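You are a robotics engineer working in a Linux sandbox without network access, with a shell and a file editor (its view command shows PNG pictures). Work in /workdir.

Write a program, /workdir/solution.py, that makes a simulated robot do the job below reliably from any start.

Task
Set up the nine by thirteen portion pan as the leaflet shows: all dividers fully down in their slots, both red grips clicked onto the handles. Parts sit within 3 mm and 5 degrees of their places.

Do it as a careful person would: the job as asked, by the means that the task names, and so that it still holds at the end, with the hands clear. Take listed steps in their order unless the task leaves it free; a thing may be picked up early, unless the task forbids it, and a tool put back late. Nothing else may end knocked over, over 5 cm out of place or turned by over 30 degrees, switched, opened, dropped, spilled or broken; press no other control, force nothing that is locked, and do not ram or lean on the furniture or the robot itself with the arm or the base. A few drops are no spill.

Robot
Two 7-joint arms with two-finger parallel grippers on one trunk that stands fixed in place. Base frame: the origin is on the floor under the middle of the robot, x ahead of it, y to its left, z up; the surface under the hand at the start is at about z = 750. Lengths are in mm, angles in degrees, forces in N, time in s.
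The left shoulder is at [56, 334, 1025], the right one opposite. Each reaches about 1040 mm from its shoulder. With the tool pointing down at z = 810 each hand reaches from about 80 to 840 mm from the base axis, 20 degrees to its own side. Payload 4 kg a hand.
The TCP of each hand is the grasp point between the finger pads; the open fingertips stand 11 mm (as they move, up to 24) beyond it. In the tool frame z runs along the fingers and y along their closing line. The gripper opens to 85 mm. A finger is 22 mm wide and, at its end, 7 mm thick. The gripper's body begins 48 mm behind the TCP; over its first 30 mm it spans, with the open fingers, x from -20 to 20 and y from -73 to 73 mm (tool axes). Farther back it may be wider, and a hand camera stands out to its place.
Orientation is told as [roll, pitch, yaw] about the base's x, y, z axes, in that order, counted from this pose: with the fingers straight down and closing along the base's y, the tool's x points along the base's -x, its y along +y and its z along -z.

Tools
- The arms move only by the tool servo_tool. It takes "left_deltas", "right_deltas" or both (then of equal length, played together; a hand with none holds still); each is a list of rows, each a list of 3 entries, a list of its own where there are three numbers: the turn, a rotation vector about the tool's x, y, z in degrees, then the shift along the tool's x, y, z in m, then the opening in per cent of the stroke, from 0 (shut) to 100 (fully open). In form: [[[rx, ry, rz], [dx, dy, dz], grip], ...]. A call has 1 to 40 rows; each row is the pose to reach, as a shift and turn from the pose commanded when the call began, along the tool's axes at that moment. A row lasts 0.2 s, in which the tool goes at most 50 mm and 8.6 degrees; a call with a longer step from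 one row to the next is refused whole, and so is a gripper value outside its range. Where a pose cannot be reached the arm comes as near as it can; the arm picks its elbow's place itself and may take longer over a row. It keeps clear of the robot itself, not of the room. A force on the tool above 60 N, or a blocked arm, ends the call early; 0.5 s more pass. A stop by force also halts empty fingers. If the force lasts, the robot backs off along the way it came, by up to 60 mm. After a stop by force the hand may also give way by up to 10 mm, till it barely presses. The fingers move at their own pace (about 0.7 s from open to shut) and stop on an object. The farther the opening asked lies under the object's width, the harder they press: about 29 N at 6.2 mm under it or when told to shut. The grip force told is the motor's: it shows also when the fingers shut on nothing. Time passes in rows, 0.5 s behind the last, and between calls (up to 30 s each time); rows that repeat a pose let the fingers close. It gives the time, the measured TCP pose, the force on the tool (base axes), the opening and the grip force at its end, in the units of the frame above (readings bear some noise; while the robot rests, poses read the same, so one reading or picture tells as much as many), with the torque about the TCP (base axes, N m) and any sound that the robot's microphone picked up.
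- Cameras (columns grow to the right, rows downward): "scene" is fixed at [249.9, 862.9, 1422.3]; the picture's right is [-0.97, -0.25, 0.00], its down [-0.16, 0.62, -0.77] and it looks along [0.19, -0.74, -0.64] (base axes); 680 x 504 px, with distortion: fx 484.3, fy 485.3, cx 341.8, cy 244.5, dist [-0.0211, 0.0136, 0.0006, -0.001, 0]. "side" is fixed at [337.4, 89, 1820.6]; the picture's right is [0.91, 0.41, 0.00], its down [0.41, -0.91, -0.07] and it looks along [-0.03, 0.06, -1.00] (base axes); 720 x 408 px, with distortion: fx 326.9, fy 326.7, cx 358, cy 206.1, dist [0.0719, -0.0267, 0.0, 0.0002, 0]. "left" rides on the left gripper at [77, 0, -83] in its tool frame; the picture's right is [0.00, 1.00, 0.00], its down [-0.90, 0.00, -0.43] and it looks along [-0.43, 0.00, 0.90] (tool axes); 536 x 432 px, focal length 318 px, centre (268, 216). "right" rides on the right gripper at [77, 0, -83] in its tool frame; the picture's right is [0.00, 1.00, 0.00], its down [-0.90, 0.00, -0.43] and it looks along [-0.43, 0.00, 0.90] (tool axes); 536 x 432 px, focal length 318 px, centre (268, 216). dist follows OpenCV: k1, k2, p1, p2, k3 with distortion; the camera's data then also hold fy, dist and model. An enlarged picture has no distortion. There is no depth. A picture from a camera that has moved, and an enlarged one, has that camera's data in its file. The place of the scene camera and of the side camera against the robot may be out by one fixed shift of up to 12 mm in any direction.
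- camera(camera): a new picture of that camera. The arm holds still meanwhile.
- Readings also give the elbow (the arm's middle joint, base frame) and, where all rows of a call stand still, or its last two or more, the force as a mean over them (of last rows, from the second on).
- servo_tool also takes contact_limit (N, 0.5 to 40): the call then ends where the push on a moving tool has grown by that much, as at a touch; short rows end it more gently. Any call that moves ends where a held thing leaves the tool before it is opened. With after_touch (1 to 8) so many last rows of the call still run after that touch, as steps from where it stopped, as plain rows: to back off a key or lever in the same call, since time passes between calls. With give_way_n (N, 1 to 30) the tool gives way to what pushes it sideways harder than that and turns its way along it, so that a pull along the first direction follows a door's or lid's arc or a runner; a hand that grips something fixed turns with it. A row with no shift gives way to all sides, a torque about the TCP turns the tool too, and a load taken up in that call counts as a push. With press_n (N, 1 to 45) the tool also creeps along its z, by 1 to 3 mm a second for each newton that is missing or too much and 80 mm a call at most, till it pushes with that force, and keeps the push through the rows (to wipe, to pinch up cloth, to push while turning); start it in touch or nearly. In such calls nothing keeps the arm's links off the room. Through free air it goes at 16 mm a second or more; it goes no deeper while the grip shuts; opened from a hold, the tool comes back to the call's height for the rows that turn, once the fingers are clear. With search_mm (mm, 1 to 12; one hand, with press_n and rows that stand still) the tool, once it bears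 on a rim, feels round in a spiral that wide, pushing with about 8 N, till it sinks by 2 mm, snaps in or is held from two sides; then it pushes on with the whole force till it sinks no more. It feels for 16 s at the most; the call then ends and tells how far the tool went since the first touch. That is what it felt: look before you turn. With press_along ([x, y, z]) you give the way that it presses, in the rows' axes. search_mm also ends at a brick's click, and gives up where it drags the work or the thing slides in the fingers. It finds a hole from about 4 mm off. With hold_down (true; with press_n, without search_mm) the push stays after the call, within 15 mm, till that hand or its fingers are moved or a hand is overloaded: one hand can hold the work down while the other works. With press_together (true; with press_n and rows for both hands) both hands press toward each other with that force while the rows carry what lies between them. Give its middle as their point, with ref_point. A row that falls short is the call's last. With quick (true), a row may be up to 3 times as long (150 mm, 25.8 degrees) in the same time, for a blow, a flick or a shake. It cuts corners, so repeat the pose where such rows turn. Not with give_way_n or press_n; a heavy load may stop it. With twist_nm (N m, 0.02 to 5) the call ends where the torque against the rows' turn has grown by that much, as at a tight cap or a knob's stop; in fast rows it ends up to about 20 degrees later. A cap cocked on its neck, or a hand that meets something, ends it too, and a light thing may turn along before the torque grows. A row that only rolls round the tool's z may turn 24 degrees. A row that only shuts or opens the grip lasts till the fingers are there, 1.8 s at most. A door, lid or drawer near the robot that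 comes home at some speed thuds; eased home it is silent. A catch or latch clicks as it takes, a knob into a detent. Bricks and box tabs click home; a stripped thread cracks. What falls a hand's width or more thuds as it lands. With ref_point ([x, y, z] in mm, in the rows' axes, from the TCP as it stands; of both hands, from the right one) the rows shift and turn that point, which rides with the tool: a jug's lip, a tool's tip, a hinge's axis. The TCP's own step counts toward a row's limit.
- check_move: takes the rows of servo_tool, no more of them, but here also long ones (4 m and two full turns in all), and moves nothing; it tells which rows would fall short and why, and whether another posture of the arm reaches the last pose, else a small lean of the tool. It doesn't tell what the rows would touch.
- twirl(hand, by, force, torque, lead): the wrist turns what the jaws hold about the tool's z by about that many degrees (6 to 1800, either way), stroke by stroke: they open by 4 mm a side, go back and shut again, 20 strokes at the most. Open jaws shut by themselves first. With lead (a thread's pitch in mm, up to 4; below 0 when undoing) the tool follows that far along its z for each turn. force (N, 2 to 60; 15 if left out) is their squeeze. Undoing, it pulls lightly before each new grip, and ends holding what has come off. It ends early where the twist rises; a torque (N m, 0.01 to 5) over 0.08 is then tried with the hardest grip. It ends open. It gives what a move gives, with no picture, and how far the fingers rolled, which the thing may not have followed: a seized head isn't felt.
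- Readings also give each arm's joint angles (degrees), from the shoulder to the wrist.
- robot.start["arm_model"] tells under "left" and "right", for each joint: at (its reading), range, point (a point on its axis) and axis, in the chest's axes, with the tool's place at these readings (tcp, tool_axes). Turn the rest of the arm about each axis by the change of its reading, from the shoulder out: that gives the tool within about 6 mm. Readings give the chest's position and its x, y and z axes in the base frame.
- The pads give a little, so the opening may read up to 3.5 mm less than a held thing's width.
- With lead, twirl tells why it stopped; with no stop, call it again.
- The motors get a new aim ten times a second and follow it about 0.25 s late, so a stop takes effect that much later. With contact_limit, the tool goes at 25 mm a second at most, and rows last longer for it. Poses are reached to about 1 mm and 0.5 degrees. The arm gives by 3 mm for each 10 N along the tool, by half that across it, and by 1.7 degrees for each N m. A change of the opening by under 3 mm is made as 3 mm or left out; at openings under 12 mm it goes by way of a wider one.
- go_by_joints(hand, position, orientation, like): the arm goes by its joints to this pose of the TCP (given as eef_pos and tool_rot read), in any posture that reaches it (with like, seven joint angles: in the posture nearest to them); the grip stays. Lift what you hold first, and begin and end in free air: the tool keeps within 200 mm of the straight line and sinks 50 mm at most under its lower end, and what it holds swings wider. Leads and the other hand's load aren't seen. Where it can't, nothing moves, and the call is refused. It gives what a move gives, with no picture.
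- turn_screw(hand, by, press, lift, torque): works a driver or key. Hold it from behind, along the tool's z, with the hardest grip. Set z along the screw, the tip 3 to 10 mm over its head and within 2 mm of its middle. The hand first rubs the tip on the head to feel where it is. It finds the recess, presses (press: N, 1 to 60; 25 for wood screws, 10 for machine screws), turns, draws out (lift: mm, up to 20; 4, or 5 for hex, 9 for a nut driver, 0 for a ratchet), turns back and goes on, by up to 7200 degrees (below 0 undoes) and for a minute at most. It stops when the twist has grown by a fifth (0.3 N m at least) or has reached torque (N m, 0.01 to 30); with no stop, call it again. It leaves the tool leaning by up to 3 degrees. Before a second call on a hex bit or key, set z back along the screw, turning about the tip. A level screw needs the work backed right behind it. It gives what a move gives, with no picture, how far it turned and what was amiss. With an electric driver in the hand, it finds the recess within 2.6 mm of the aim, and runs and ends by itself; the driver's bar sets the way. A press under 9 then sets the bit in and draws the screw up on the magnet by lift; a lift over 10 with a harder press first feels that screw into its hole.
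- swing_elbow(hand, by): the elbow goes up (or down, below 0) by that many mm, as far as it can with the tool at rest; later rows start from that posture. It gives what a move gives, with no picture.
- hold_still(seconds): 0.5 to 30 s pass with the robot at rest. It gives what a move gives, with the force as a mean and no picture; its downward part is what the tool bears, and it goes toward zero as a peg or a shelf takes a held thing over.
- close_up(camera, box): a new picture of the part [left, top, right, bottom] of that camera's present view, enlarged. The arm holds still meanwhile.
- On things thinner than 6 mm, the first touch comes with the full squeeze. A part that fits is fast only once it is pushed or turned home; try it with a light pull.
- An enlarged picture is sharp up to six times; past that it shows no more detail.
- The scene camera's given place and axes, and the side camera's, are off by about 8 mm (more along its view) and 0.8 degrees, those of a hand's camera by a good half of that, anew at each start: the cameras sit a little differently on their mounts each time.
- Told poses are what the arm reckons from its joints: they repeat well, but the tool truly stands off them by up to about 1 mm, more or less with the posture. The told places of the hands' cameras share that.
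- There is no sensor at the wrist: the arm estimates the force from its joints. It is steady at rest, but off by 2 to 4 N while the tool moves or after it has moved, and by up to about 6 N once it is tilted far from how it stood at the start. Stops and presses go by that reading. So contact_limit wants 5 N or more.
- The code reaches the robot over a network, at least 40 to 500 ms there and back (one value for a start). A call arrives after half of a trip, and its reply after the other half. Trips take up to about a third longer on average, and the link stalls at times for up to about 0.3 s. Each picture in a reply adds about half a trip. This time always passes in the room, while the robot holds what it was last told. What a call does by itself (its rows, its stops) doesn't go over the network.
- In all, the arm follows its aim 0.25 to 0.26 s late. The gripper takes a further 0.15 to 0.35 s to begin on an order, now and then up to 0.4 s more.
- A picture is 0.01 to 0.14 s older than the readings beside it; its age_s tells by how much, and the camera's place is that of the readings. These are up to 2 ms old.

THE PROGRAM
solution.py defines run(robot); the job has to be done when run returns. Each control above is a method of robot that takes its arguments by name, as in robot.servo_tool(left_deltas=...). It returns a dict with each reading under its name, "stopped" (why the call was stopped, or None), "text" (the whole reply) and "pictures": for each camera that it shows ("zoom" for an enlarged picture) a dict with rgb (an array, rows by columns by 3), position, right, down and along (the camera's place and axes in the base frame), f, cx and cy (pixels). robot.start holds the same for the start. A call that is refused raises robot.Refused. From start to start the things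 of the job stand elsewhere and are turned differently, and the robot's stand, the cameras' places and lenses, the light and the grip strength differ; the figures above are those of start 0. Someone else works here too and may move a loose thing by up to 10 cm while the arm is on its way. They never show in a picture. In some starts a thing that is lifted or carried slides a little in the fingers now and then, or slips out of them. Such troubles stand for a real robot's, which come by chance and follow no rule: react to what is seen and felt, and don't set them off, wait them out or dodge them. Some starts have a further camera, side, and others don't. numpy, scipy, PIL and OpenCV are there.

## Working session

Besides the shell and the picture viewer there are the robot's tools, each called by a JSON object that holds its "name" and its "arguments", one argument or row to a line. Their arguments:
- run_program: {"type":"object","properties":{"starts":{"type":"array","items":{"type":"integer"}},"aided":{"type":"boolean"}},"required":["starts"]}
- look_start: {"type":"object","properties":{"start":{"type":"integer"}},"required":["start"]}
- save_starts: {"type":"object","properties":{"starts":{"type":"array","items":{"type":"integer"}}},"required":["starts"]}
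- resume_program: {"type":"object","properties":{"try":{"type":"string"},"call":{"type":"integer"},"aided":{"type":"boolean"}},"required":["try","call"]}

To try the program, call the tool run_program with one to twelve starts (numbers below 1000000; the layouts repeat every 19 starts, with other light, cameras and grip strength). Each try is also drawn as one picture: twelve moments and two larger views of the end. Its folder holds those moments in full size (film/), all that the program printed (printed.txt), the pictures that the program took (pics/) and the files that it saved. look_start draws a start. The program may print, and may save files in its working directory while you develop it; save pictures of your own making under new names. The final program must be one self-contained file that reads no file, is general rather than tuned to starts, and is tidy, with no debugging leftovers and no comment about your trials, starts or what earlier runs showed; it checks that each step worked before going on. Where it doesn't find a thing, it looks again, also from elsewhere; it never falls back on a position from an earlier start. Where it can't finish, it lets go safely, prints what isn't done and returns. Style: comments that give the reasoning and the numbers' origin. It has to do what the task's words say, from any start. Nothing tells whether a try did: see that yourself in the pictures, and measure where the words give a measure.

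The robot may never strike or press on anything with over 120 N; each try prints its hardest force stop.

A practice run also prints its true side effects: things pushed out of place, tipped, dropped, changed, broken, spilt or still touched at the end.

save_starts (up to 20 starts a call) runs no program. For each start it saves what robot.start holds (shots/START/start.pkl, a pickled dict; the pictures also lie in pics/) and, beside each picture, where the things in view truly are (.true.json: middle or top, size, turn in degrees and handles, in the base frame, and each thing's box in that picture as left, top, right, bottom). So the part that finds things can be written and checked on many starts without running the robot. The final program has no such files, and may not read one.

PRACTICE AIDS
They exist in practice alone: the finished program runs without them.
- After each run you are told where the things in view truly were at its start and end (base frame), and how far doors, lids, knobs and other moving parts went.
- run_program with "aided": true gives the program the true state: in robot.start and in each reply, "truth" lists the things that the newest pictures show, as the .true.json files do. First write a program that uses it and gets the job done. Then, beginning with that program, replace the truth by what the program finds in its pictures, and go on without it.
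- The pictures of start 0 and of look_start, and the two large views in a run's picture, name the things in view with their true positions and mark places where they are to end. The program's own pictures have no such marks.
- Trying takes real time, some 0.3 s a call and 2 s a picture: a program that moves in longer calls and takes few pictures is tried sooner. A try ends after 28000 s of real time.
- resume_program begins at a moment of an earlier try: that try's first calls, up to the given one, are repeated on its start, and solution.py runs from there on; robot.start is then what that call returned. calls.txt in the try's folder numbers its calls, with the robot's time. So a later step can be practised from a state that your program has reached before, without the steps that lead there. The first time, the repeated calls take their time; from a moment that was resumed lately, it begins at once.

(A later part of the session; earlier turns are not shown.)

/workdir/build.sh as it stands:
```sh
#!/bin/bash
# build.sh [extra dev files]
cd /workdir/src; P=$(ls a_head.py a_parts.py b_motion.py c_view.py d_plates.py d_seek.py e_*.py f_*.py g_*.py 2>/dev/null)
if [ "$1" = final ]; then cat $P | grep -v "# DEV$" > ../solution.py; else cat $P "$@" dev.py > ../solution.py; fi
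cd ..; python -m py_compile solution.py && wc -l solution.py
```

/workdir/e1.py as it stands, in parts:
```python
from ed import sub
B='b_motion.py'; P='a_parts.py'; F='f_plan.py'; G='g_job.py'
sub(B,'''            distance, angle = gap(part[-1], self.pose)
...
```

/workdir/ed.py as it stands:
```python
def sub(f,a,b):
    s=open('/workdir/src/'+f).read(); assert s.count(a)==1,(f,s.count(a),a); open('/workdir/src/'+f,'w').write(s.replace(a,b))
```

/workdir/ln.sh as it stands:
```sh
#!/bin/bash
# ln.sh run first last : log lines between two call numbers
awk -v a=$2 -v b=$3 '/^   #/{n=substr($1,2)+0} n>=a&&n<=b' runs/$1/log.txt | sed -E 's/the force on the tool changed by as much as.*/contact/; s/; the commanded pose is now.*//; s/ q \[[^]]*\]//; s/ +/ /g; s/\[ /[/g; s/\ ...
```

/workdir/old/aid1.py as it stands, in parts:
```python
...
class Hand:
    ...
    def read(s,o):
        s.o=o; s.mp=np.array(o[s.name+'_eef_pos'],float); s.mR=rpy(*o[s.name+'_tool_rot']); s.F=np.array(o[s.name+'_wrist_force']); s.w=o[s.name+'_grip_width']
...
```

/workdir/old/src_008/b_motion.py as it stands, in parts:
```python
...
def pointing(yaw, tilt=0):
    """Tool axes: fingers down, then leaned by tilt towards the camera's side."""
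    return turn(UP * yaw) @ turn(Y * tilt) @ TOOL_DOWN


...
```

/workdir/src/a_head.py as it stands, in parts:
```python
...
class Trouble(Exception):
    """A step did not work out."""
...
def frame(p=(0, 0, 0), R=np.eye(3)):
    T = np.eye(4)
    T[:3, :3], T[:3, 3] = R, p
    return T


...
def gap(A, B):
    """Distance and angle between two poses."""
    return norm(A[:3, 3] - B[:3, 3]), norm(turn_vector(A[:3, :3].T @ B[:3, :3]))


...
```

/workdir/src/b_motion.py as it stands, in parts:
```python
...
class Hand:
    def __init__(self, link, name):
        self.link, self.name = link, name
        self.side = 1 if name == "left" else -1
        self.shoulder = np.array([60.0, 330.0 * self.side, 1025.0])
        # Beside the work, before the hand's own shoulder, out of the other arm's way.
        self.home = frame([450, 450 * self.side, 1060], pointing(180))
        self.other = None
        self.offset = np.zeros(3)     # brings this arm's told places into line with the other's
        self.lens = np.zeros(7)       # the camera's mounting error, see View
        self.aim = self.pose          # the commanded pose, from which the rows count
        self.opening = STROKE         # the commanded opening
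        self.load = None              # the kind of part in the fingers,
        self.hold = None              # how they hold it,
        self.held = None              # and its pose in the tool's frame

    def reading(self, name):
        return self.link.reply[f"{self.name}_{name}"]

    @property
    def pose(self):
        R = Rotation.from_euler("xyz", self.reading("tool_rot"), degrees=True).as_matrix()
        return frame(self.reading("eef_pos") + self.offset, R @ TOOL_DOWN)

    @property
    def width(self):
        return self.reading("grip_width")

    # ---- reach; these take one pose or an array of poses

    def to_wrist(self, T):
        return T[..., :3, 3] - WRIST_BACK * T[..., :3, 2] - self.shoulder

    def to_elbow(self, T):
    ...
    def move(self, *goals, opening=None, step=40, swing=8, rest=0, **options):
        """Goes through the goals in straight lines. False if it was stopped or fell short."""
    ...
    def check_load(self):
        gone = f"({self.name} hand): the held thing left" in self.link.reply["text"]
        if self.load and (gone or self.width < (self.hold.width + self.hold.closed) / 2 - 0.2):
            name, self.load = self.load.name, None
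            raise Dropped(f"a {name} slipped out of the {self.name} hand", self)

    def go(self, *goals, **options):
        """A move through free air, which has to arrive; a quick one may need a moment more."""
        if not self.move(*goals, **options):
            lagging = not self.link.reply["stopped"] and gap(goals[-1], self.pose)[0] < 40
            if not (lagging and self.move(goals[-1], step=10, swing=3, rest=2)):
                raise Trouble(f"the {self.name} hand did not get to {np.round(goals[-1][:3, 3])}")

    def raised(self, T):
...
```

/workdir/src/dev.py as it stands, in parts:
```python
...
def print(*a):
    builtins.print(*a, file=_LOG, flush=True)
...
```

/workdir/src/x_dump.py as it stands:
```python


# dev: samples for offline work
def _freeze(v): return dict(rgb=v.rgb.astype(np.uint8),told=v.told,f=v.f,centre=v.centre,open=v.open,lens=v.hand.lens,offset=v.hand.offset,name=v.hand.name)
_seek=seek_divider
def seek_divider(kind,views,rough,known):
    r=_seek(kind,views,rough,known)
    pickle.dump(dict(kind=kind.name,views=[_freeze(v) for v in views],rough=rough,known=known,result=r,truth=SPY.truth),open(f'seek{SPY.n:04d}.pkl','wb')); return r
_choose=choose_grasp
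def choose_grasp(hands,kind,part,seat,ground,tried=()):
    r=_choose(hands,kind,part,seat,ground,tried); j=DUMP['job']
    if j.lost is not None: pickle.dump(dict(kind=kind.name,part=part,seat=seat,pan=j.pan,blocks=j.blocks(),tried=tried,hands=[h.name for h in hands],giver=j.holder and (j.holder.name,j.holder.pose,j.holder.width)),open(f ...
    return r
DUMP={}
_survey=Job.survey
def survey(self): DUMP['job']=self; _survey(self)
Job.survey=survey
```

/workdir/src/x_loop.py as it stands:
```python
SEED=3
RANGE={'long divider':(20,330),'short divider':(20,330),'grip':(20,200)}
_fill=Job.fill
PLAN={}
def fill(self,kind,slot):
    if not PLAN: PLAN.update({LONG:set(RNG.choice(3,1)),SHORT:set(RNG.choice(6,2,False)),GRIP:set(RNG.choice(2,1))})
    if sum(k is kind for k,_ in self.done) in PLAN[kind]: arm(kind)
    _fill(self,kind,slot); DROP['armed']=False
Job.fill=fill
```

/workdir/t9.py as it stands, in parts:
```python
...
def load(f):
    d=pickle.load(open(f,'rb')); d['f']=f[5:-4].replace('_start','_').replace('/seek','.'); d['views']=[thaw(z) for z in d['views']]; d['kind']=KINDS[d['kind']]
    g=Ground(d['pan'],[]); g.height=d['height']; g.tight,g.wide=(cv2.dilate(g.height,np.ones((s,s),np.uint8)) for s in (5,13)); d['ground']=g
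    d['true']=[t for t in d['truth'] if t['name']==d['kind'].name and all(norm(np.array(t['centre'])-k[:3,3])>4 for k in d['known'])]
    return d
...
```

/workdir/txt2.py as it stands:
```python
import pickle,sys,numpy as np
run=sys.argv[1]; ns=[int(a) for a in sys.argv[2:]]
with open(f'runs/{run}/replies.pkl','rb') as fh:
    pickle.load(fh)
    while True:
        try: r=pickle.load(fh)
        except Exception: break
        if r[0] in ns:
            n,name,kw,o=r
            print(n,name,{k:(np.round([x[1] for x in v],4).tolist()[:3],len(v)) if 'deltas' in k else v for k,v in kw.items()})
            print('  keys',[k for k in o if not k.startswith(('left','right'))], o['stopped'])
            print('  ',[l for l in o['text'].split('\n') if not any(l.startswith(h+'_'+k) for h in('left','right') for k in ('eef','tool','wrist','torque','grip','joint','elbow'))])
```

{"name": "run_program", "arguments": {
  "starts": [114,115,116,117,118,113],
  "aided": true
}}

```text
start 114: the program ran to its end; ended at 54 s after 22 calls; force stops 0; side effects: none; picture: runs/016_start114/film.png
truly, at the start (base frame, mm): portion pan middle [448.0, 162.0, 789.0], turned -89.0 degrees; long divider middle [392.0, 494.0, 793.0], turned 1.0 degrees; long divider middle [393.0, 454.0, 793.0], turned 1.0 degrees; long divider middle [394.0, 414.0, 793.0], turned 1.0 degrees; short divider middle [345.0, -90.0, 793.0], turned 1.0 degrees; short divider middle [345.0, -120.0, 793.0], turned 1.0 degrees; short divider middle [346.0, -150.0, 793.0], turned 1.0 degrees; short divider middle [346.0, -180.0, 793.0], turned 1.0 degrees; short divider middle [347.0, -210.0, 793.0], turned 1.0 degrees; short divider middle [347.0, -240.0, 793.0], turned 1.0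 degrees; silicone grip middle [260.0, 293.0, 771.0], turned -131.0 degrees; silicone grip middle [250.0, 74.0, 771.0], turned -130.0 degrees; beech pastry board middle [399.0, 139.0, 756.0], turned -89.0 degrees; long divider holder middle [393.0, 454.0, 773.0], turned -89.0 degrees; short divider holder middle [346.0, -165.0, 773.0], turned -89.0 degrees; pan leaflet middle [741.0, 198.0, 883.0], turned -99.0 degrees
truly, at the end (base frame, mm): portion pan middle [448.0, 162.0, 789.0], turned -89.0 degrees; long divider middle [392.0, 494.0, 793.0], turned 1.0 degrees; long divider middle [393.0, 454.0, 793.0], turned 1.0 degrees; long divider middle [394.0, 414.0, 793.0], turned 1.0 degrees; short divider middle [345.0, -90.0, 793.0], turned 1.0 degrees; short divider middle [345.0, -120.0, 793.0], turned 1.0 degrees; short divider middle [346.0, -150.0, 793.0], turned 1.0 degrees; short divider middle [346.0, -180.0, 793.0], turned 1.0 degrees; short divider middle [347.0, -210.0, 793.0], turned 1.0 degrees; short divider middle [347.0, -240.0, 793.0], turned 1.0 degrees; silicone grip middle [260.0, 293.0, 771.0], turned -131.0 degrees; silicone grip middle [250.0, 74.0, 771.0], turned -130.0 degrees; long divider holder middle [393.0, 454.0, 773.0], turned -89.0 degrees; plastic measure middle [460.0, -584.0, 753.0], turned 178.0 degrees; plastic measure middle [640.0, -561.0, 752.0], turned 10.0 degrees; short divider holder middle [346.0, -165.0, 773.0], turned -89.0 degrees
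Stopped, as the other arm is in the way of the right one. Not in place: 3 x long divider, 6 x short divider, 2 x grip.

start 115: the program ran to its end; ended at 241 s after 124 calls; force stops 0; side effects: none; picture: runs/016_start115/film.png
truly, at the start (base frame, mm): portion pan middle [604.0, 19.0, 789.0], turned -90.0 degrees; long divider middle [554.0, 352.0, 793.0], turned 0.0 degrees; long divider middle [554.0, 312.0, 793.0], turned 0.0 degrees; long divider middle [554.0, 272.0, 793.0], turned 0.0 degrees; short divider middle [496.0, -231.0, 793.0], turned 0.0 degrees; short divider middle [496.0, -261.0, 793.0], turned 0.0 degrees; short divider middle [496.0, -291.0, 793.0], turned 0.0 degrees; short divider middle [496.0, -321.0, 793.0], turned 0.0 degrees; short divider middle [496.0, -351.0, 793.0], turned 0.0 degrees; short divider middle [496.0, -381.0, 793.0], turned 0.0 degrees; silicone grip middle [386.0, 35.0, 771.0], turned 167.0 degrees; silicone grip middle [419.0, -88.0, 771.0], turned 0.0 degrees; short divider holder middle [496.0, -306.0, 773.0], turned -90.0 degrees; beech pastry board middle [554.0, -3.0, 756.0], turned -90.0 degrees; long divider holder middle [554.0, 312.0, 773.0], turned -90.0 degrees
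truly, at the end (base frame, mm): portion pan middle [604.0, 19.0, 789.0], turned -90.0 degrees; long divider middle [507.0, 217.0, 808.0], turned -47.0 degrees; long divider middle [603.0, 18.0, 789.0], turned -90.0 degrees; long divider middle [661.0, 18.0, 789.0], turned -90.0 degrees; short divider middle [496.0, -231.0, 793.0], turned 0.0 degrees; short divider middle [496.0, -261.0, 793.0], turned 0.0 degrees; short divider middle [496.0, -291.0, 793.0], turned 0.0 degrees; short divider middle [496.0, -321.0, 793.0], turned 0.0 degrees; short divider middle [496.0, -351.0, 793.0], turned 0.0 degrees; short divider middle [496.0, -381.0, 793.0], turned 0.0 degrees; silicone grip middle [386.0, 35.0, 771.0], turned 167.0 degrees; silicone grip middle [419.0, -88.0, 771.0], turned 0.0 degrees; short divider holder middle [496.0, -306.0, 773.0], turned -90.0 degrees; long divider holder middle [554.0, 313.0, 773.0], turned -90.0 degrees; plastic measure middle [610.0, -684.0, 753.0], turned 178.0 degrees
a long divider slipped out of the left hand; trying again
the left hand did not get to [ 540.   49. 1034.]; trying again
the left hand did not get to [ 540.   49. 1034.]; trying again
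the left hand did not get to [ 540.   49. 1034.]; trying again
the left hand did not get to [ 540.   49. 1034.]; trying again
the left hand did not get to [ 540.   49. 1034.]; trying again
the left hand did not get to [ 540.   49. 1034.]; trying again
the left hand did not get to [ 540.   49. 1034.]; trying again
the left hand did not get to [ 540.   49. 1034.]; trying again
the left hand did not get to [ 540.   49. 1034.]; trying again
the left hand did not get to [ 540.   49. 1034.]; trying again
Stopped, as the left hand did not get to [ 540.   49. 1034.]. Not in place: 1 x long divider, 6 x short divider, 2 x grip.

start 116: the program ran to its end; ended at 183 s after 95 calls; force stops 0; side effects: none; picture: runs/016_start116/film.png
truly, at the start (base frame, mm): portion pan middle [492.0, 10.0, 789.0], turned -90.0 degrees; long divider middle [443.0, 343.0, 793.0], turned 0.0 degrees; long divider middle [443.0, 303.0, 793.0], turned 0.0 degrees; long divider middle [443.0, 263.0, 793.0], turned 0.0 degrees; short divider middle [384.0, -240.0, 793.0], turned 0.0 degrees; short divider middle [383.0, -270.0, 793.0], turned 0.0 degrees; short divider middle [383.0, -300.0, 793.0], turned 0.0 degrees; short divider middle [383.0, -330.0, 793.0], turned 0.0 degrees; short divider middle [383.0, -360.0, 793.0], turned 0.0 degrees; short divider middle [383.0, -390.0, 793.0], turned 0.0 degrees; silicone grip middle [288.0, 75.0, 771.0], turned 24.0 degrees; silicone grip middle [295.0, -31.0, 771.0], turned -100.0 degrees; short divider holder middle [383.0, -315.0, 773.0], turned -90.0 degrees; beech pastry board middle [442.0, -12.0, 756.0], turned -90.0 degrees; pan leaflet middle [747.0, -22.0, 883.0], turned -90.0 degrees; long divider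 holder middle [443.0, 303.0, 773.0], turned -90.0 degrees
truly, at the end (base frame, mm): portion pan middle [492.0, 10.0, 789.0], turned -90.0 degrees; long divider middle [443.0, 343.0, 793.0], turned 0.0 degrees; long divider middle [454.0, 244.0, 793.0], turned -16.0 degrees; long divider middle [549.0, 9.0, 789.0], turned -90.0 degrees; short divider middle [384.0, -240.0, 793.0], turned 0.0 degrees; short divider middle [383.0, -270.0, 793.0], turned 0.0 degrees; short divider middle [383.0, -300.0, 793.0], turned 0.0 degrees; short divider middle [383.0, -330.0, 793.0], turned 0.0 degrees; short divider middle [383.0, -360.0, 793.0], turned 0.0 degrees; short divider middle [383.0, -390.0, 793.0], turned 0.0 degrees; silicone grip middle [288.0, 75.0, 771.0], turned 24.0 degrees; silicone grip middle [295.0, -31.0, 771.0], turned -100.0 degrees; long divider holder middle [443.0, 303.0, 773.0], turned -90.0 degrees; short divider holder middle [383.0, -315.0, 773.0], turned -90.0 degrees; plastic measure middle [510.0, -734.0, 753.0], turned 178.0 degrees
a long divider slipped out of the left hand; trying again
the left hand did not get to [ 428.   40. 1034.]; trying again
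the left hand did not get to [ 428.   40. 1034.]; trying again
the left hand did not get to [ 428.   40. 1034.]; trying again
the left hand did not get to [ 428.   40. 1034.]; trying again
the left hand did not get to [ 428.   40. 1034.]; trying again
the left hand did not get to [ 428.   40. 1034.]; trying again
the left hand did not get to [ 428.   40. 1034.]; trying again
the left hand did not get to [ 428.   40. 1034.]; trying again
the left hand did not get to [ 428.   40. 1034.]; trying again
the left hand did not get to [ 428.   40. 1034.]; trying again
Stopped, as the left hand did not get to [ 428.   40. 1034.]. Not in place: 2 x long divider, 6 x short divider, 2 x grip.

start 117: the program ran to its end; ended at 206 s after 99 calls; force stops 0; side effects: none; picture: runs/016_start117/film.png
truly, at the start (base frame, mm): portion pan middle [450.0, 94.0, 789.0], turned -90.0 degrees; long divider middle [400.0, 427.0, 793.0], turned 0.0 degrees; long divider middle [400.0, 387.0, 793.0], turned 0.0 degrees; long divider middle [400.0, 347.0, 793.0], turned 0.0 degrees; short divider middle [342.0, -156.0, 793.0], turned 0.0 degrees; short divider middle [342.0, -186.0, 793.0], turned 0.0 degrees; short divider middle [342.0, -216.0, 793.0], turned 0.0 degrees; short divider middle [342.0, -246.0, 793.0], turned 0.0 degrees; short divider middle [342.0, -276.0, 793.0], turned 0.0 degrees; short divider middle [343.0, -306.0, 793.0], turned 0.0 degrees; silicone grip middle [240.0, 180.0, 771.0], turned 140.0 degrees; silicone grip middle [253.0, 5.0, 771.0], turned 137.0 degrees; short divider holder middle [342.0, -231.0, 773.0], turned -90.0 degrees; beech pastry board middle [400.0, 72.0, 756.0], turned -90.0 degrees; long divider holder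 middle [400.0, 387.0, 773.0], turned -90.0 degrees; pan leaflet middle [744.0, 179.0, 883.0], turned -85.0 degrees
truly, at the end (base frame, mm): portion pan middle [450.0, 94.0, 789.0], turned -90.0 degrees; long divider middle [400.0, 429.0, 793.0], turned 0.0 degrees; long divider middle [410.0, 330.0, 793.0], turned -16.0 degrees; long divider middle [508.0, 93.0, 789.0], turned -90.0 degrees; short divider middle [342.0, -156.0, 793.0], turned 0.0 degrees; short divider middle [342.0, -186.0, 793.0], turned 0.0 degrees; short divider middle [342.0, -216.0, 793.0], turned 0.0 degrees; short divider middle [342.0, -246.0, 793.0], turned 0.0 degrees; short divider middle [343.0, -276.0, 793.0], turned 0.0 degrees; short divider middle [343.0, -306.0, 793.0], turned 0.0 degrees; silicone grip middle [240.0, 180.0, 771.0], turned 140.0 degrees; silicone grip middle [253.0, 5.0, 771.0], turned 137.0 degrees; long divider holder middle [400.0, 389.0, 773.0], turned -90.0 degrees; plastic measure middle [460.0, -584.0, 753.0], turned 178.0 degrees; plastic measure middle [640.0, -560.0, 752.0], turned 10.0 degrees; short divider holder middle [342.0, -231.0, 773.0], turned -90.0 degrees
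a long divider slipped out of the left hand; trying again
the left hand did not get to [ 387.  126. 1034.]; trying again
the left hand did not get to [ 387.  126. 1034.]; trying again
the left hand did not get to [ 387.  126. 1034.]; trying again
the left hand did not get to [ 387.  126. 1034.]; trying again
the left hand did not get to [ 387.  126. 1034.]; trying again
the left hand did not get to [ 387.  126. 1034.]; trying again
the left hand did not get to [ 387.  126. 1034.]; trying again
the left hand did not get to [ 387.  126. 1034.]; trying again
the left hand did not get to [ 387.  126. 1034.]; trying again
the left hand did not get to [ 387.  126. 1034.]; trying again
Stopped, as the left hand did not get to [ 387.  126. 1034.]. Not in place: 2 x long divider, 6 x short divider, 2 x grip.

start 118: the program ran to its end; ended at 131 s after 70 calls; force stops 0; side effects: none; picture: runs/016_start118/film.png
truly, at the start (base frame, mm): portion pan middle [599.0, -41.0, 789.0], turned -90.0 degrees; long divider middle [549.0, 292.0, 793.0], turned 0.0 degrees; long divider middle [549.0, 252.0, 793.0], turned 0.0 degrees; long divider middle [549.0, 212.0, 793.0], turned 0.0 degrees; short divider middle [491.0, -291.0, 793.0], turned 0.0 degrees; short divider middle [491.0, -321.0, 793.0], turned 0.0 degrees; short divider middle [491.0, -351.0, 793.0], turned 0.0 degrees; short divider middle [491.0, -381.0, 793.0], turned 0.0 degrees; short divider middle [491.0, -411.0, 793.0], turned 0.0 degrees; short divider middle [491.0, -441.0, 793.0], turned 0.0 degrees; silicone grip middle [397.0, 99.0, 771.0], turned -16.0 degrees; silicone grip middle [448.0, -135.0, 771.0], turned 13.0 degrees; long divider holder middle [549.0, 252.0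, 773.0], turned -90.0 degrees; beech pastry board middle [549.0, -63.0, 756.0], turned -90.0 degrees; short divider holder middle [491.0, -366.0, 773.0], turned -90.0 degrees; pan leaflet middle [862.0, -93.0, 883.0], turned -90.0 degrees
truly, at the end (base frame, mm): portion pan middle [599.0, -41.0, 789.0], turned -90.0 degrees; long divider middle [549.0, 292.0, 793.0], turned 0.0 degrees; long divider middle [549.0, 252.0, 793.0], turned 0.0 degrees; long divider middle [604.0, 9.0, 796.0], turned -69.0 degrees; short divider middle [491.0, -291.0, 793.0], turned 0.0 degrees; short divider middle [491.0, -321.0, 793.0], turned 0.0 degrees; short divider middle [491.0, -351.0, 793.0], turned 0.0 degrees; short divider middle [491.0, -381.0, 793.0], turned 0.0 degrees; short divider middle [491.0, -411.0, 793.0], turned 0.0 degrees; short divider middle [491.0, -441.0, 793.0], turned 0.0 degrees; silicone grip middle [397.0, 99.0, 771.0], turned -16.0 degrees; silicone grip middle [448.0, -135.0, 771.0], turned 13.0 degrees; short divider holder middle [491.0, -366.0, 773.0], turned -90.0 degrees; long divider holder middle [549.0, 252.0, 773.0], turned -90.0 degrees
a long divider slipped out of the left hand; trying again
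the left hand did not get to [ 535.  -10. 1034.]; trying again
the left hand did not get to [ 535.  -10. 1034.]; trying again
the left hand did not get to [ 535.  -10. 1034.]; trying again
the left hand did not get to [ 535.  -10. 1034.]; trying again
the left hand did not get to [ 535.  -10. 1034.]; trying again
the left hand did not get to [ 535.  -10. 1034.]; trying again
the left hand did not get to [ 535.  -10. 1034.]; trying again
the left hand did not get to [ 535.  -10. 1034.]; trying again
the left hand did not get to [ 535.  -10. 1034.]; trying again
the left hand did not get to [ 535.  -10. 1034.]; trying again
Stopped, as the left hand did not get to [ 535.  -10. 1034.]. Not in place: 3 x long divider, 6 x short divider, 2 x grip.

start 113: the program ran to its end; ended at 205 s after 96 calls; force stops 0; side effects: none; picture: runs/016_start113/film.png
truly, at the start (base frame, mm): portion pan middle [507.0, 190.0, 789.0], turned -90.0 degrees; long divider middle [457.0, 523.0, 793.0], turned 0.0 degrees; long divider middle [457.0, 483.0, 793.0], turned 0.0 degrees; long divider middle [457.0, 443.0, 793.0], turned 0.0 degrees; short divider middle [399.0, -60.0, 793.0], turned 0.0 degrees; short divider middle [399.0, -90.0, 793.0], turned 0.0 degrees; short divider middle [399.0, -120.0, 793.0], turned 0.0 degrees; short divider middle [399.0, -150.0, 793.0], turned 0.0 degrees; short divider middle [399.0, -180.0, 793.0], turned 0.0 degrees; short divider middle [399.0, -210.0, 793.0], turned 0.0 degrees; silicone grip middle [306.0, 273.0, 771.0], turned 127.0 degrees; silicone grip middle [314.0, 134.0, 771.0], turned -29.0 degrees; beech pastry board middle [457.0, 168.0, 756.0], turned -90.0 degrees; long divider holder middle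 [457.0, 483.0, 773.0], turned -90.0 degrees; short divider holder middle [399.0, -135.0, 773.0], turned -90.0 degrees; pan leaflet middle [770.0, 132.0, 883.0], turned -92.0 degrees
truly, at the end (base frame, mm): portion pan middle [507.0, 190.0, 789.0], turned -90.0 degrees; long divider middle [457.0, 523.0, 793.0], turned 0.0 degrees; long divider middle [465.0, 344.0, 817.0], turned -37.0 degrees; long divider middle [565.0, 190.0, 789.0], turned -90.0 degrees; short divider middle [399.0, -60.0, 793.0], turned 0.0 degrees; short divider middle [399.0, -90.0, 793.0], turned 0.0 degrees; short divider middle [399.0, -120.0, 793.0], turned 0.0 degrees; short divider middle [399.0, -150.0, 793.0], turned 0.0 degrees; short divider middle [399.0, -180.0, 793.0], turned 0.0 degrees; short divider middle [399.0, -210.0, 793.0], turned 0.0 degrees; silicone grip middle [306.0, 273.0, 771.0], turned 127.0 degrees; silicone grip middle [314.0, 134.0, 771.0], turned -29.0 degrees; long divider holder middle [457.0, 483.0, 773.0], turned -90.0 degrees; plastic measure middle [510.0, -534.0, 753.0], turned 178.0 degrees; plastic measure middle [690.0, -510.0, 752.0], turned 10.0 degrees; beech pastry board middle [457.0, 168.0, 756.0], turned -90.0 degrees
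a long divider slipped out of the left hand; trying again
the left hand did not get to [ 443.  220. 1034.]; trying again
the left hand did not get to [ 443.  220. 1034.]; trying again
the left hand did not get to [ 443.  220. 1034.]; trying again
the left hand did not get to [ 443.  220. 1034.]; trying again
the left hand did not get to [ 443.  220. 1034.]; trying again
the left hand did not get to [ 443.  220. 1034.]; trying again
the left hand did not get to [ 443.  220. 1034.]; trying again
the left hand did not get to [ 443.  220. 1034.]; trying again
the left hand did not get to [ 443.  220. 1034.]; trying again
the left hand did not get to [ 443.  220. 1034.]; trying again
Stopped, as the left hand did not get to [ 443.  220. 1034.]. Not in place: 2 x long divider, 6 x short divider, 2 x grip.
```

```bash
cd /workdir && ./ln.sh 016_start118 44 54; python txt2.py 016_start118 47 48 49 | cut -c1-400; echo; ./ln.sh 016_start114 14 24
```

```text
 #44 93s l [631.8 20.3 887.3] [0 5 107] F [0 1 0] w 0.0 
a long divider slipped out of the left hand; trying again
 #45 94s l [631.8 20.3 887.3] [0 5 107] F [1 1 0] w 15.9 
 #46 96s l [631.2 22.8 957.4] [0 5 107] F [-2 0 0] w 15.9 
 #47 100s l [512.1 -1.9 1034.1] [0 25 -163] F [2 -1 0] w 85.2 
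 #48 101s l [512.1 -1.7 1034. ] [0 25 -163] F [2 -1 0] w 85.2 
the left hand did not get to [535. -10. 1034.]; trying again
 #49 102s l [512.1 -1.7 1034. ] [0 25 -163] F [2 -1 0] w 85.2 
 #50 104s l [512.1 -1.7 1034. ] [0 25 -163] F [2 -1 0] w 85.2 
the left hand did not get to [535. -10. 1034.]; trying again
 #51 105s l [512.1 -1.7 1034. ] [0 25 -163] F [2 -1 0] w 85.2 
 #52 106s l [512.1 -1.7 1034. ] [0 25 -163] F [2 -1 0] w 85.2 
the left hand did not get to [535. -10. 1034.]; trying again
 #53 107s l [512.1 -1.7 1034. ] [0 25 -163] F [2 -1 0] w 85.2 
 #54 108s l [512.1 -1.7 1034. ] [0 25 -163] F [2 -1 0] w 85.2 
the left hand did not get to [535. -10. 1034.]; trying again
47 servo_tool {'left_deltas': ([[-0.0003, 0.0076, -0.0048], [-0.0006, 0.0151, -0.0096], [-0.0008, 0.0227, -0.0144]], 17)}
  keys ['stopped', 'text', 'time_s', 'chest position', 'chest axes', 'truth', 'pictures'] None
   ['time_s: 100.0', "left joints allow a turn about the tool's z of: [280.0, -100.0]", 'chest position: [-0.0, -0.1, 1024.7]', 'chest axes: [[1.0, 0.0, 0.0], [0.0, 1.0, 0.0], [0.0, 0.0, 1.0]]']
48 servo_tool {'left_deltas': ([[0.0, 0.0, 0.0], [0.0, 0.0, 0.0], [0.0, 0.0, 0.0]], 3)}
  keys ['stopped', 'text', 'time_s', 'chest position', 'chest axes', 'truth', 'pictures'] None
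   ['time_s: 101.3', 'left_mean force: [1.93, -1.03, -0.34]', 'right_mean force: [-1.37, 0.15, -0.79]', "left joints allow a turn about the tool's z of: [280.0, -100.0]", 'chest position: [-0.0, -0.1, 1024.7]', 'chest axes: [[1.0, 0.0, 0.0], [0.0, 1.0, 0.0], [0.0, 0.0, 1.0]]']
49 servo_tool {'left_deltas': ([[0.0, 0.0, 0.0], [0.0, 0.0, 0.0]], 2)}
  keys ['stopped', 'text', 'time_s', 'chest position', 'chest axes', 'truth', 'pictures'] None
   ['time_s: 102.4', 'left_mean force: [1.95, -1.04, -0.36]', 'right_mean force: [-1.38, 0.13, -0.8]', "left joints allow a turn about the tool's z of: [280.0, -100.0]", 'chest position: [-0.0, -0.1, 1024.7]', 'chest axes: [[1.0, 0.0, 0.0], [0.0, 1.0, 0.0], [0.0, 0.0, 1.0]]']

 #14 35s l [449.8 450.3 1059.8] [0 0 -180] F [0 -1 1] w 85.3 
 #15 39s l [417.6 192.9 1004. ] [0 26 90] F [0 1 -2] w 85.3 
 #16 camera left 
left lens [-0.5 2.3 1.7 0.2 -0.1 0.1 -0.1] [448.6 163. ] 0.8710101480821097
 #17 44s r [434.7 33.4 1033.7] [0 26 -180] F [0 -3 0] w 85.3 
 #18 camera right 
 #19 47s l [449.8 449.9 1060. ] [0 0 -180] F [1 0 -1] w 85.3 
 #20 49s r [438.3 123. 966.2] [0 11 -180] F [-1 -3 1] w 85.3 
 #21 camera right 
 #22 54s r [449.3 -450.2 1060. ] [0 0 180] F [0 0 -1] w 85.3 
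Stopped, as the other arm is in the way of the right one. Not in place: 3 x long divider, 6 x short divider, 2 x grip.
cpu 2
```

```bash
cd /workdir && ls shots | head -30; python - <<'E'
import cv2,glob,numpy as np
fs=sorted(glob.glob('/workdir/shots/*/pics/*scene.png'))[:8]+sorted(glob.glob('/workdir/shots/*/pics/*side.png'))[:4]
print(len(fs))
ims=[cv2.resize(cv2.imread(f),(400,290)) for f in fs]
while len(ims)%4: ims.append(ims[0]*0)
cv2.imwrite('/workdir/v/a.png',np.vstack([np.hstack(ims[i:i+4]) for i in range(0,len(ims),4)]))
E
```

```text
0
1
10
11
12
13
14
15
16
17
18
2
3
4
5
6
7
8
9
12
```

View /workdir/v/a.png

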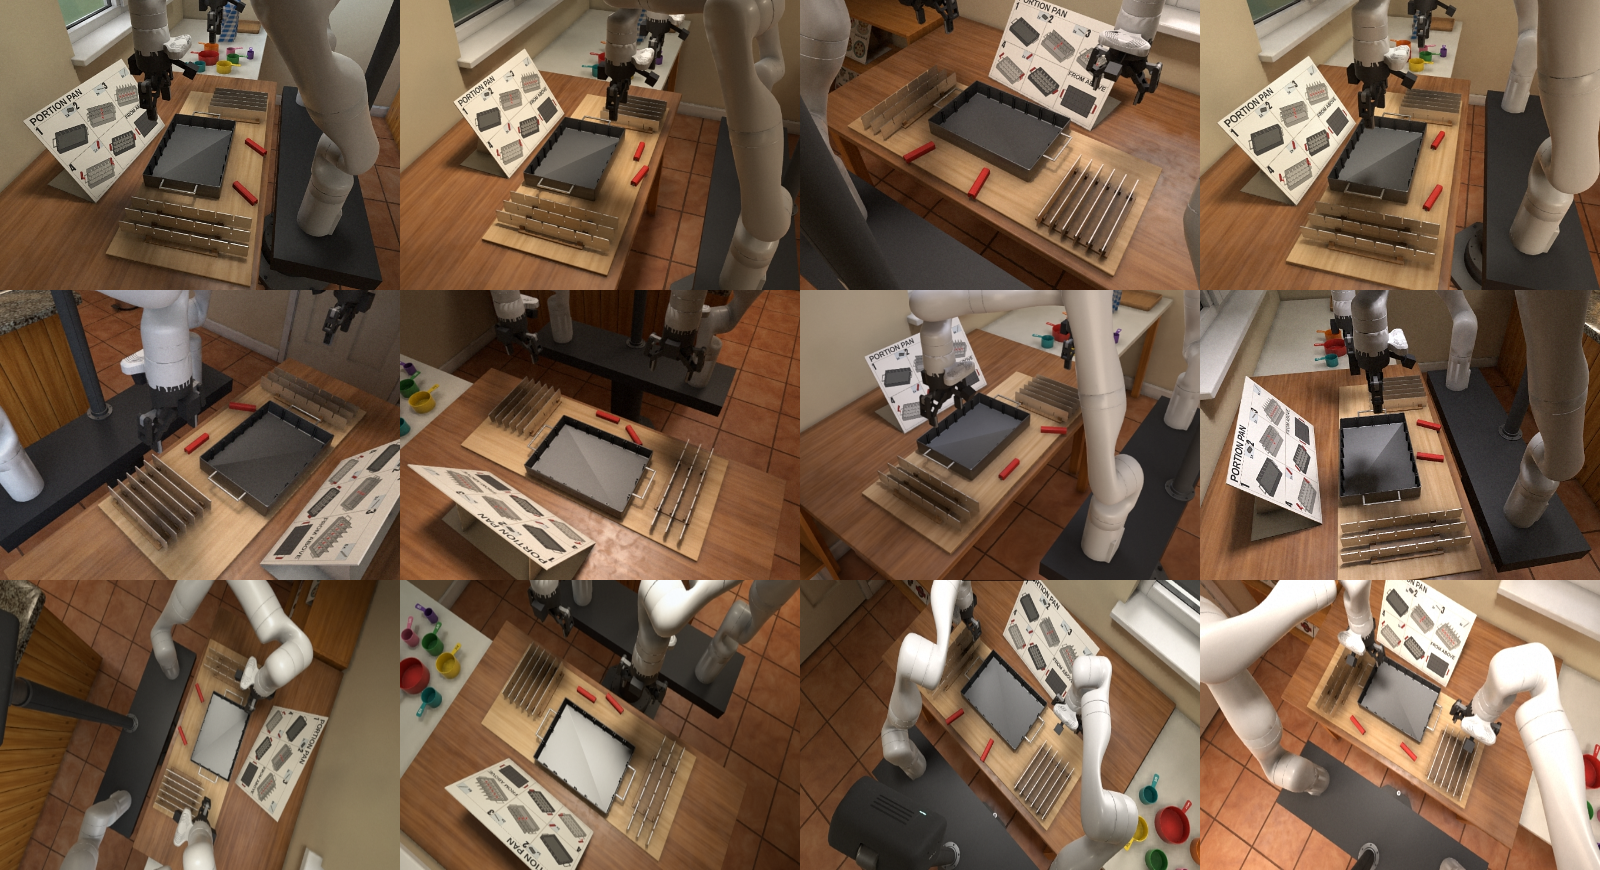

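```bash
cd /workdir && python - <<'E'
import json,glob
for s in range(19):
    f=glob.glob(f'shots/{s}/pics/*scene*.true.json')[0]; t=json.load(open(f))
    t=t if isinstance(t,list) else list(t.values())[0]
    print(s,[(x['centre'][:2]) for x in t if x['name']=='portion pan'],end='; ')
E
cat > e2.py <<'E'
from ed import sub
B='b_motion.py'; G='g_job.py'
sub(B,'''        if not self.move(*goals, **options):
            lagging = not self.link.reply["stopped"] and gap(goals[-1], self.pose)[0] < 40
            if not (lagging and self.move(goals[-1], step=10, swing=3, rest=2)):
                raise Trouble(f"the {self.name} hand did not get to {np.round(goals[-1][:3, 3])}")
''','''        if self.move(*goals, **options):
            return
        if not self.link.reply["stopped"] and gap(goals[-1], self.pose)[0] < 40:
            if self.move(goals[-1], step=10, swing=3, rest=2):
                return
        self.aim = self.pose
        raise Trouble(f"the {self.name} hand did not get to {np.round(goals[-1][:3, 3])}")
''')
sub(B,'''            name, self.load = self.load.name, None
''','''            name, self.load, self.aim = self.load.name, None, self.pose
''')
sub(B,'''        # Beside the work, before the hand's own shoulder, out of the other arm's way.
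        self.home = frame([450, 450 * self.side, 1060], pointing(180))
''','')
sub(B,'''    @property
    def width(self):''','''    @property
    def home(self):
        """Beside the work, out of the other arm's way; a load stays over the table."""
        return frame([450, 450 * self.side, 1060] if self.load else [420, 600 * self.side, 1060], pointing(180))

    @property
    def width(self):''')
E
python e2.py && ./build.sh x_dump.py x_force.py x_loop.py
```

```text
2153 solution.pyTraceback (most recent call last):
  File "<stdin>", line 5, in <module>
TypeError: 'float' object is not iterable
```

```bash
cd /workdir && grep -h " go \[" runs/016_start11[3-6]/log.txt | cut -c1-140 | head -12; python - <<'E'
import pickle
s=pickle.load(open('/workdir/shots/0/start.pkl','rb'))
for h in('left','right'): print(h,s['arm_model'][h]['axis'][0],s['arm_model'][h]['at'])
E
python - <<'E'
import json,glob
f=glob.glob('/workdir/shots/0/pics/*scene*.true.json')[0]; print(open(f).read()[:300])
E
```

```text
   #1 8s l go [ 449.7  450.4 1059.8] [   0    0 -180] F [ 1 -1  0] w 85.1 q [-17  14   0  88   0  78  17]  
   #2 15s r go [ 450.  -450.  1059.6] [   0    0 -180] F [-1  2  0] w 85.1 q [-16  14   2  88   0  78  18]  
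   #96 205s l go [ 449.9  449.7 1059.7] [   0    0 -180] F [0 0 0] w 85.1 q [-16  14   2  88   0  78  18]  
   #1 8s l go [ 449.7  449.9 1060.3] [  0   0 180] F [ 0 -1  0] w 85.3 q [-17  14   0  88   0  78  18]  
   #2 15s r go [ 450.  -450.2 1059.8] [  0   0 180] F [2 0 2] w 85.3 q [-17  14   0  88   0  78  17]  
   #1 7s r go [ 449.9 -450.  1060.5] [  0   0 180] F [0 0 1] w 85.3 q [-17  14   0  88   0  79  17]  
   #2 14s l go [ 450.1  450.7 1059.7] [  0   0 180] F [0 0 1] w 85.3 q [-15  14   3  88  -1  78  18]  
   #124 240s l go [ 450.2  450.  1059.9] [   0    0 -180] F [-1  1  0] w 85.3 q [-17  14   0  88   0  78  17]  
   #1 7s r go [ 449.8 -449.8 1060.1] [  0   0 180] F [ 1  1 -1] w 85.1 q [-17  14   0  88   0  78  17]  
   #2 14s l go [ 450.1  450.3 1060.5] [   0    0 -180] F [0 0 2] w 85.1 q [-15  14   3  88  -1  78  18]  
   #95 183s l go [ 450.1  450.  1059.6] [   0    0 -180] F [1 0 1] w 84.8 q [-15  14   3  88  -1  78  18]  
left [0.0, 0.0, -1.0] [-43.25, 34.79, -78.72, 83.09, 34.06, 89.23, 146.36]
right [0.0, 0.0, 1.0] [6.05, 19.87, -32.51, 78.15, 10.56, 84.98, 142.11]
{"time_s": 0.0, "things": [{"name": "portion pan", "centre": [448.0, 162.0, 789.0], "size": [406.0, 235.0, 54.0], "yaw": -89.0, "tilt": 0, "foot_top_z": [762.0, 816.0], "box": [242, 193, 401, 346]}, {"name": "long divider", "centre": [392.0, 495.0, 793.0], "size": [328.0, 2.0, 46.0], "yaw": 1.0, "ti
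```

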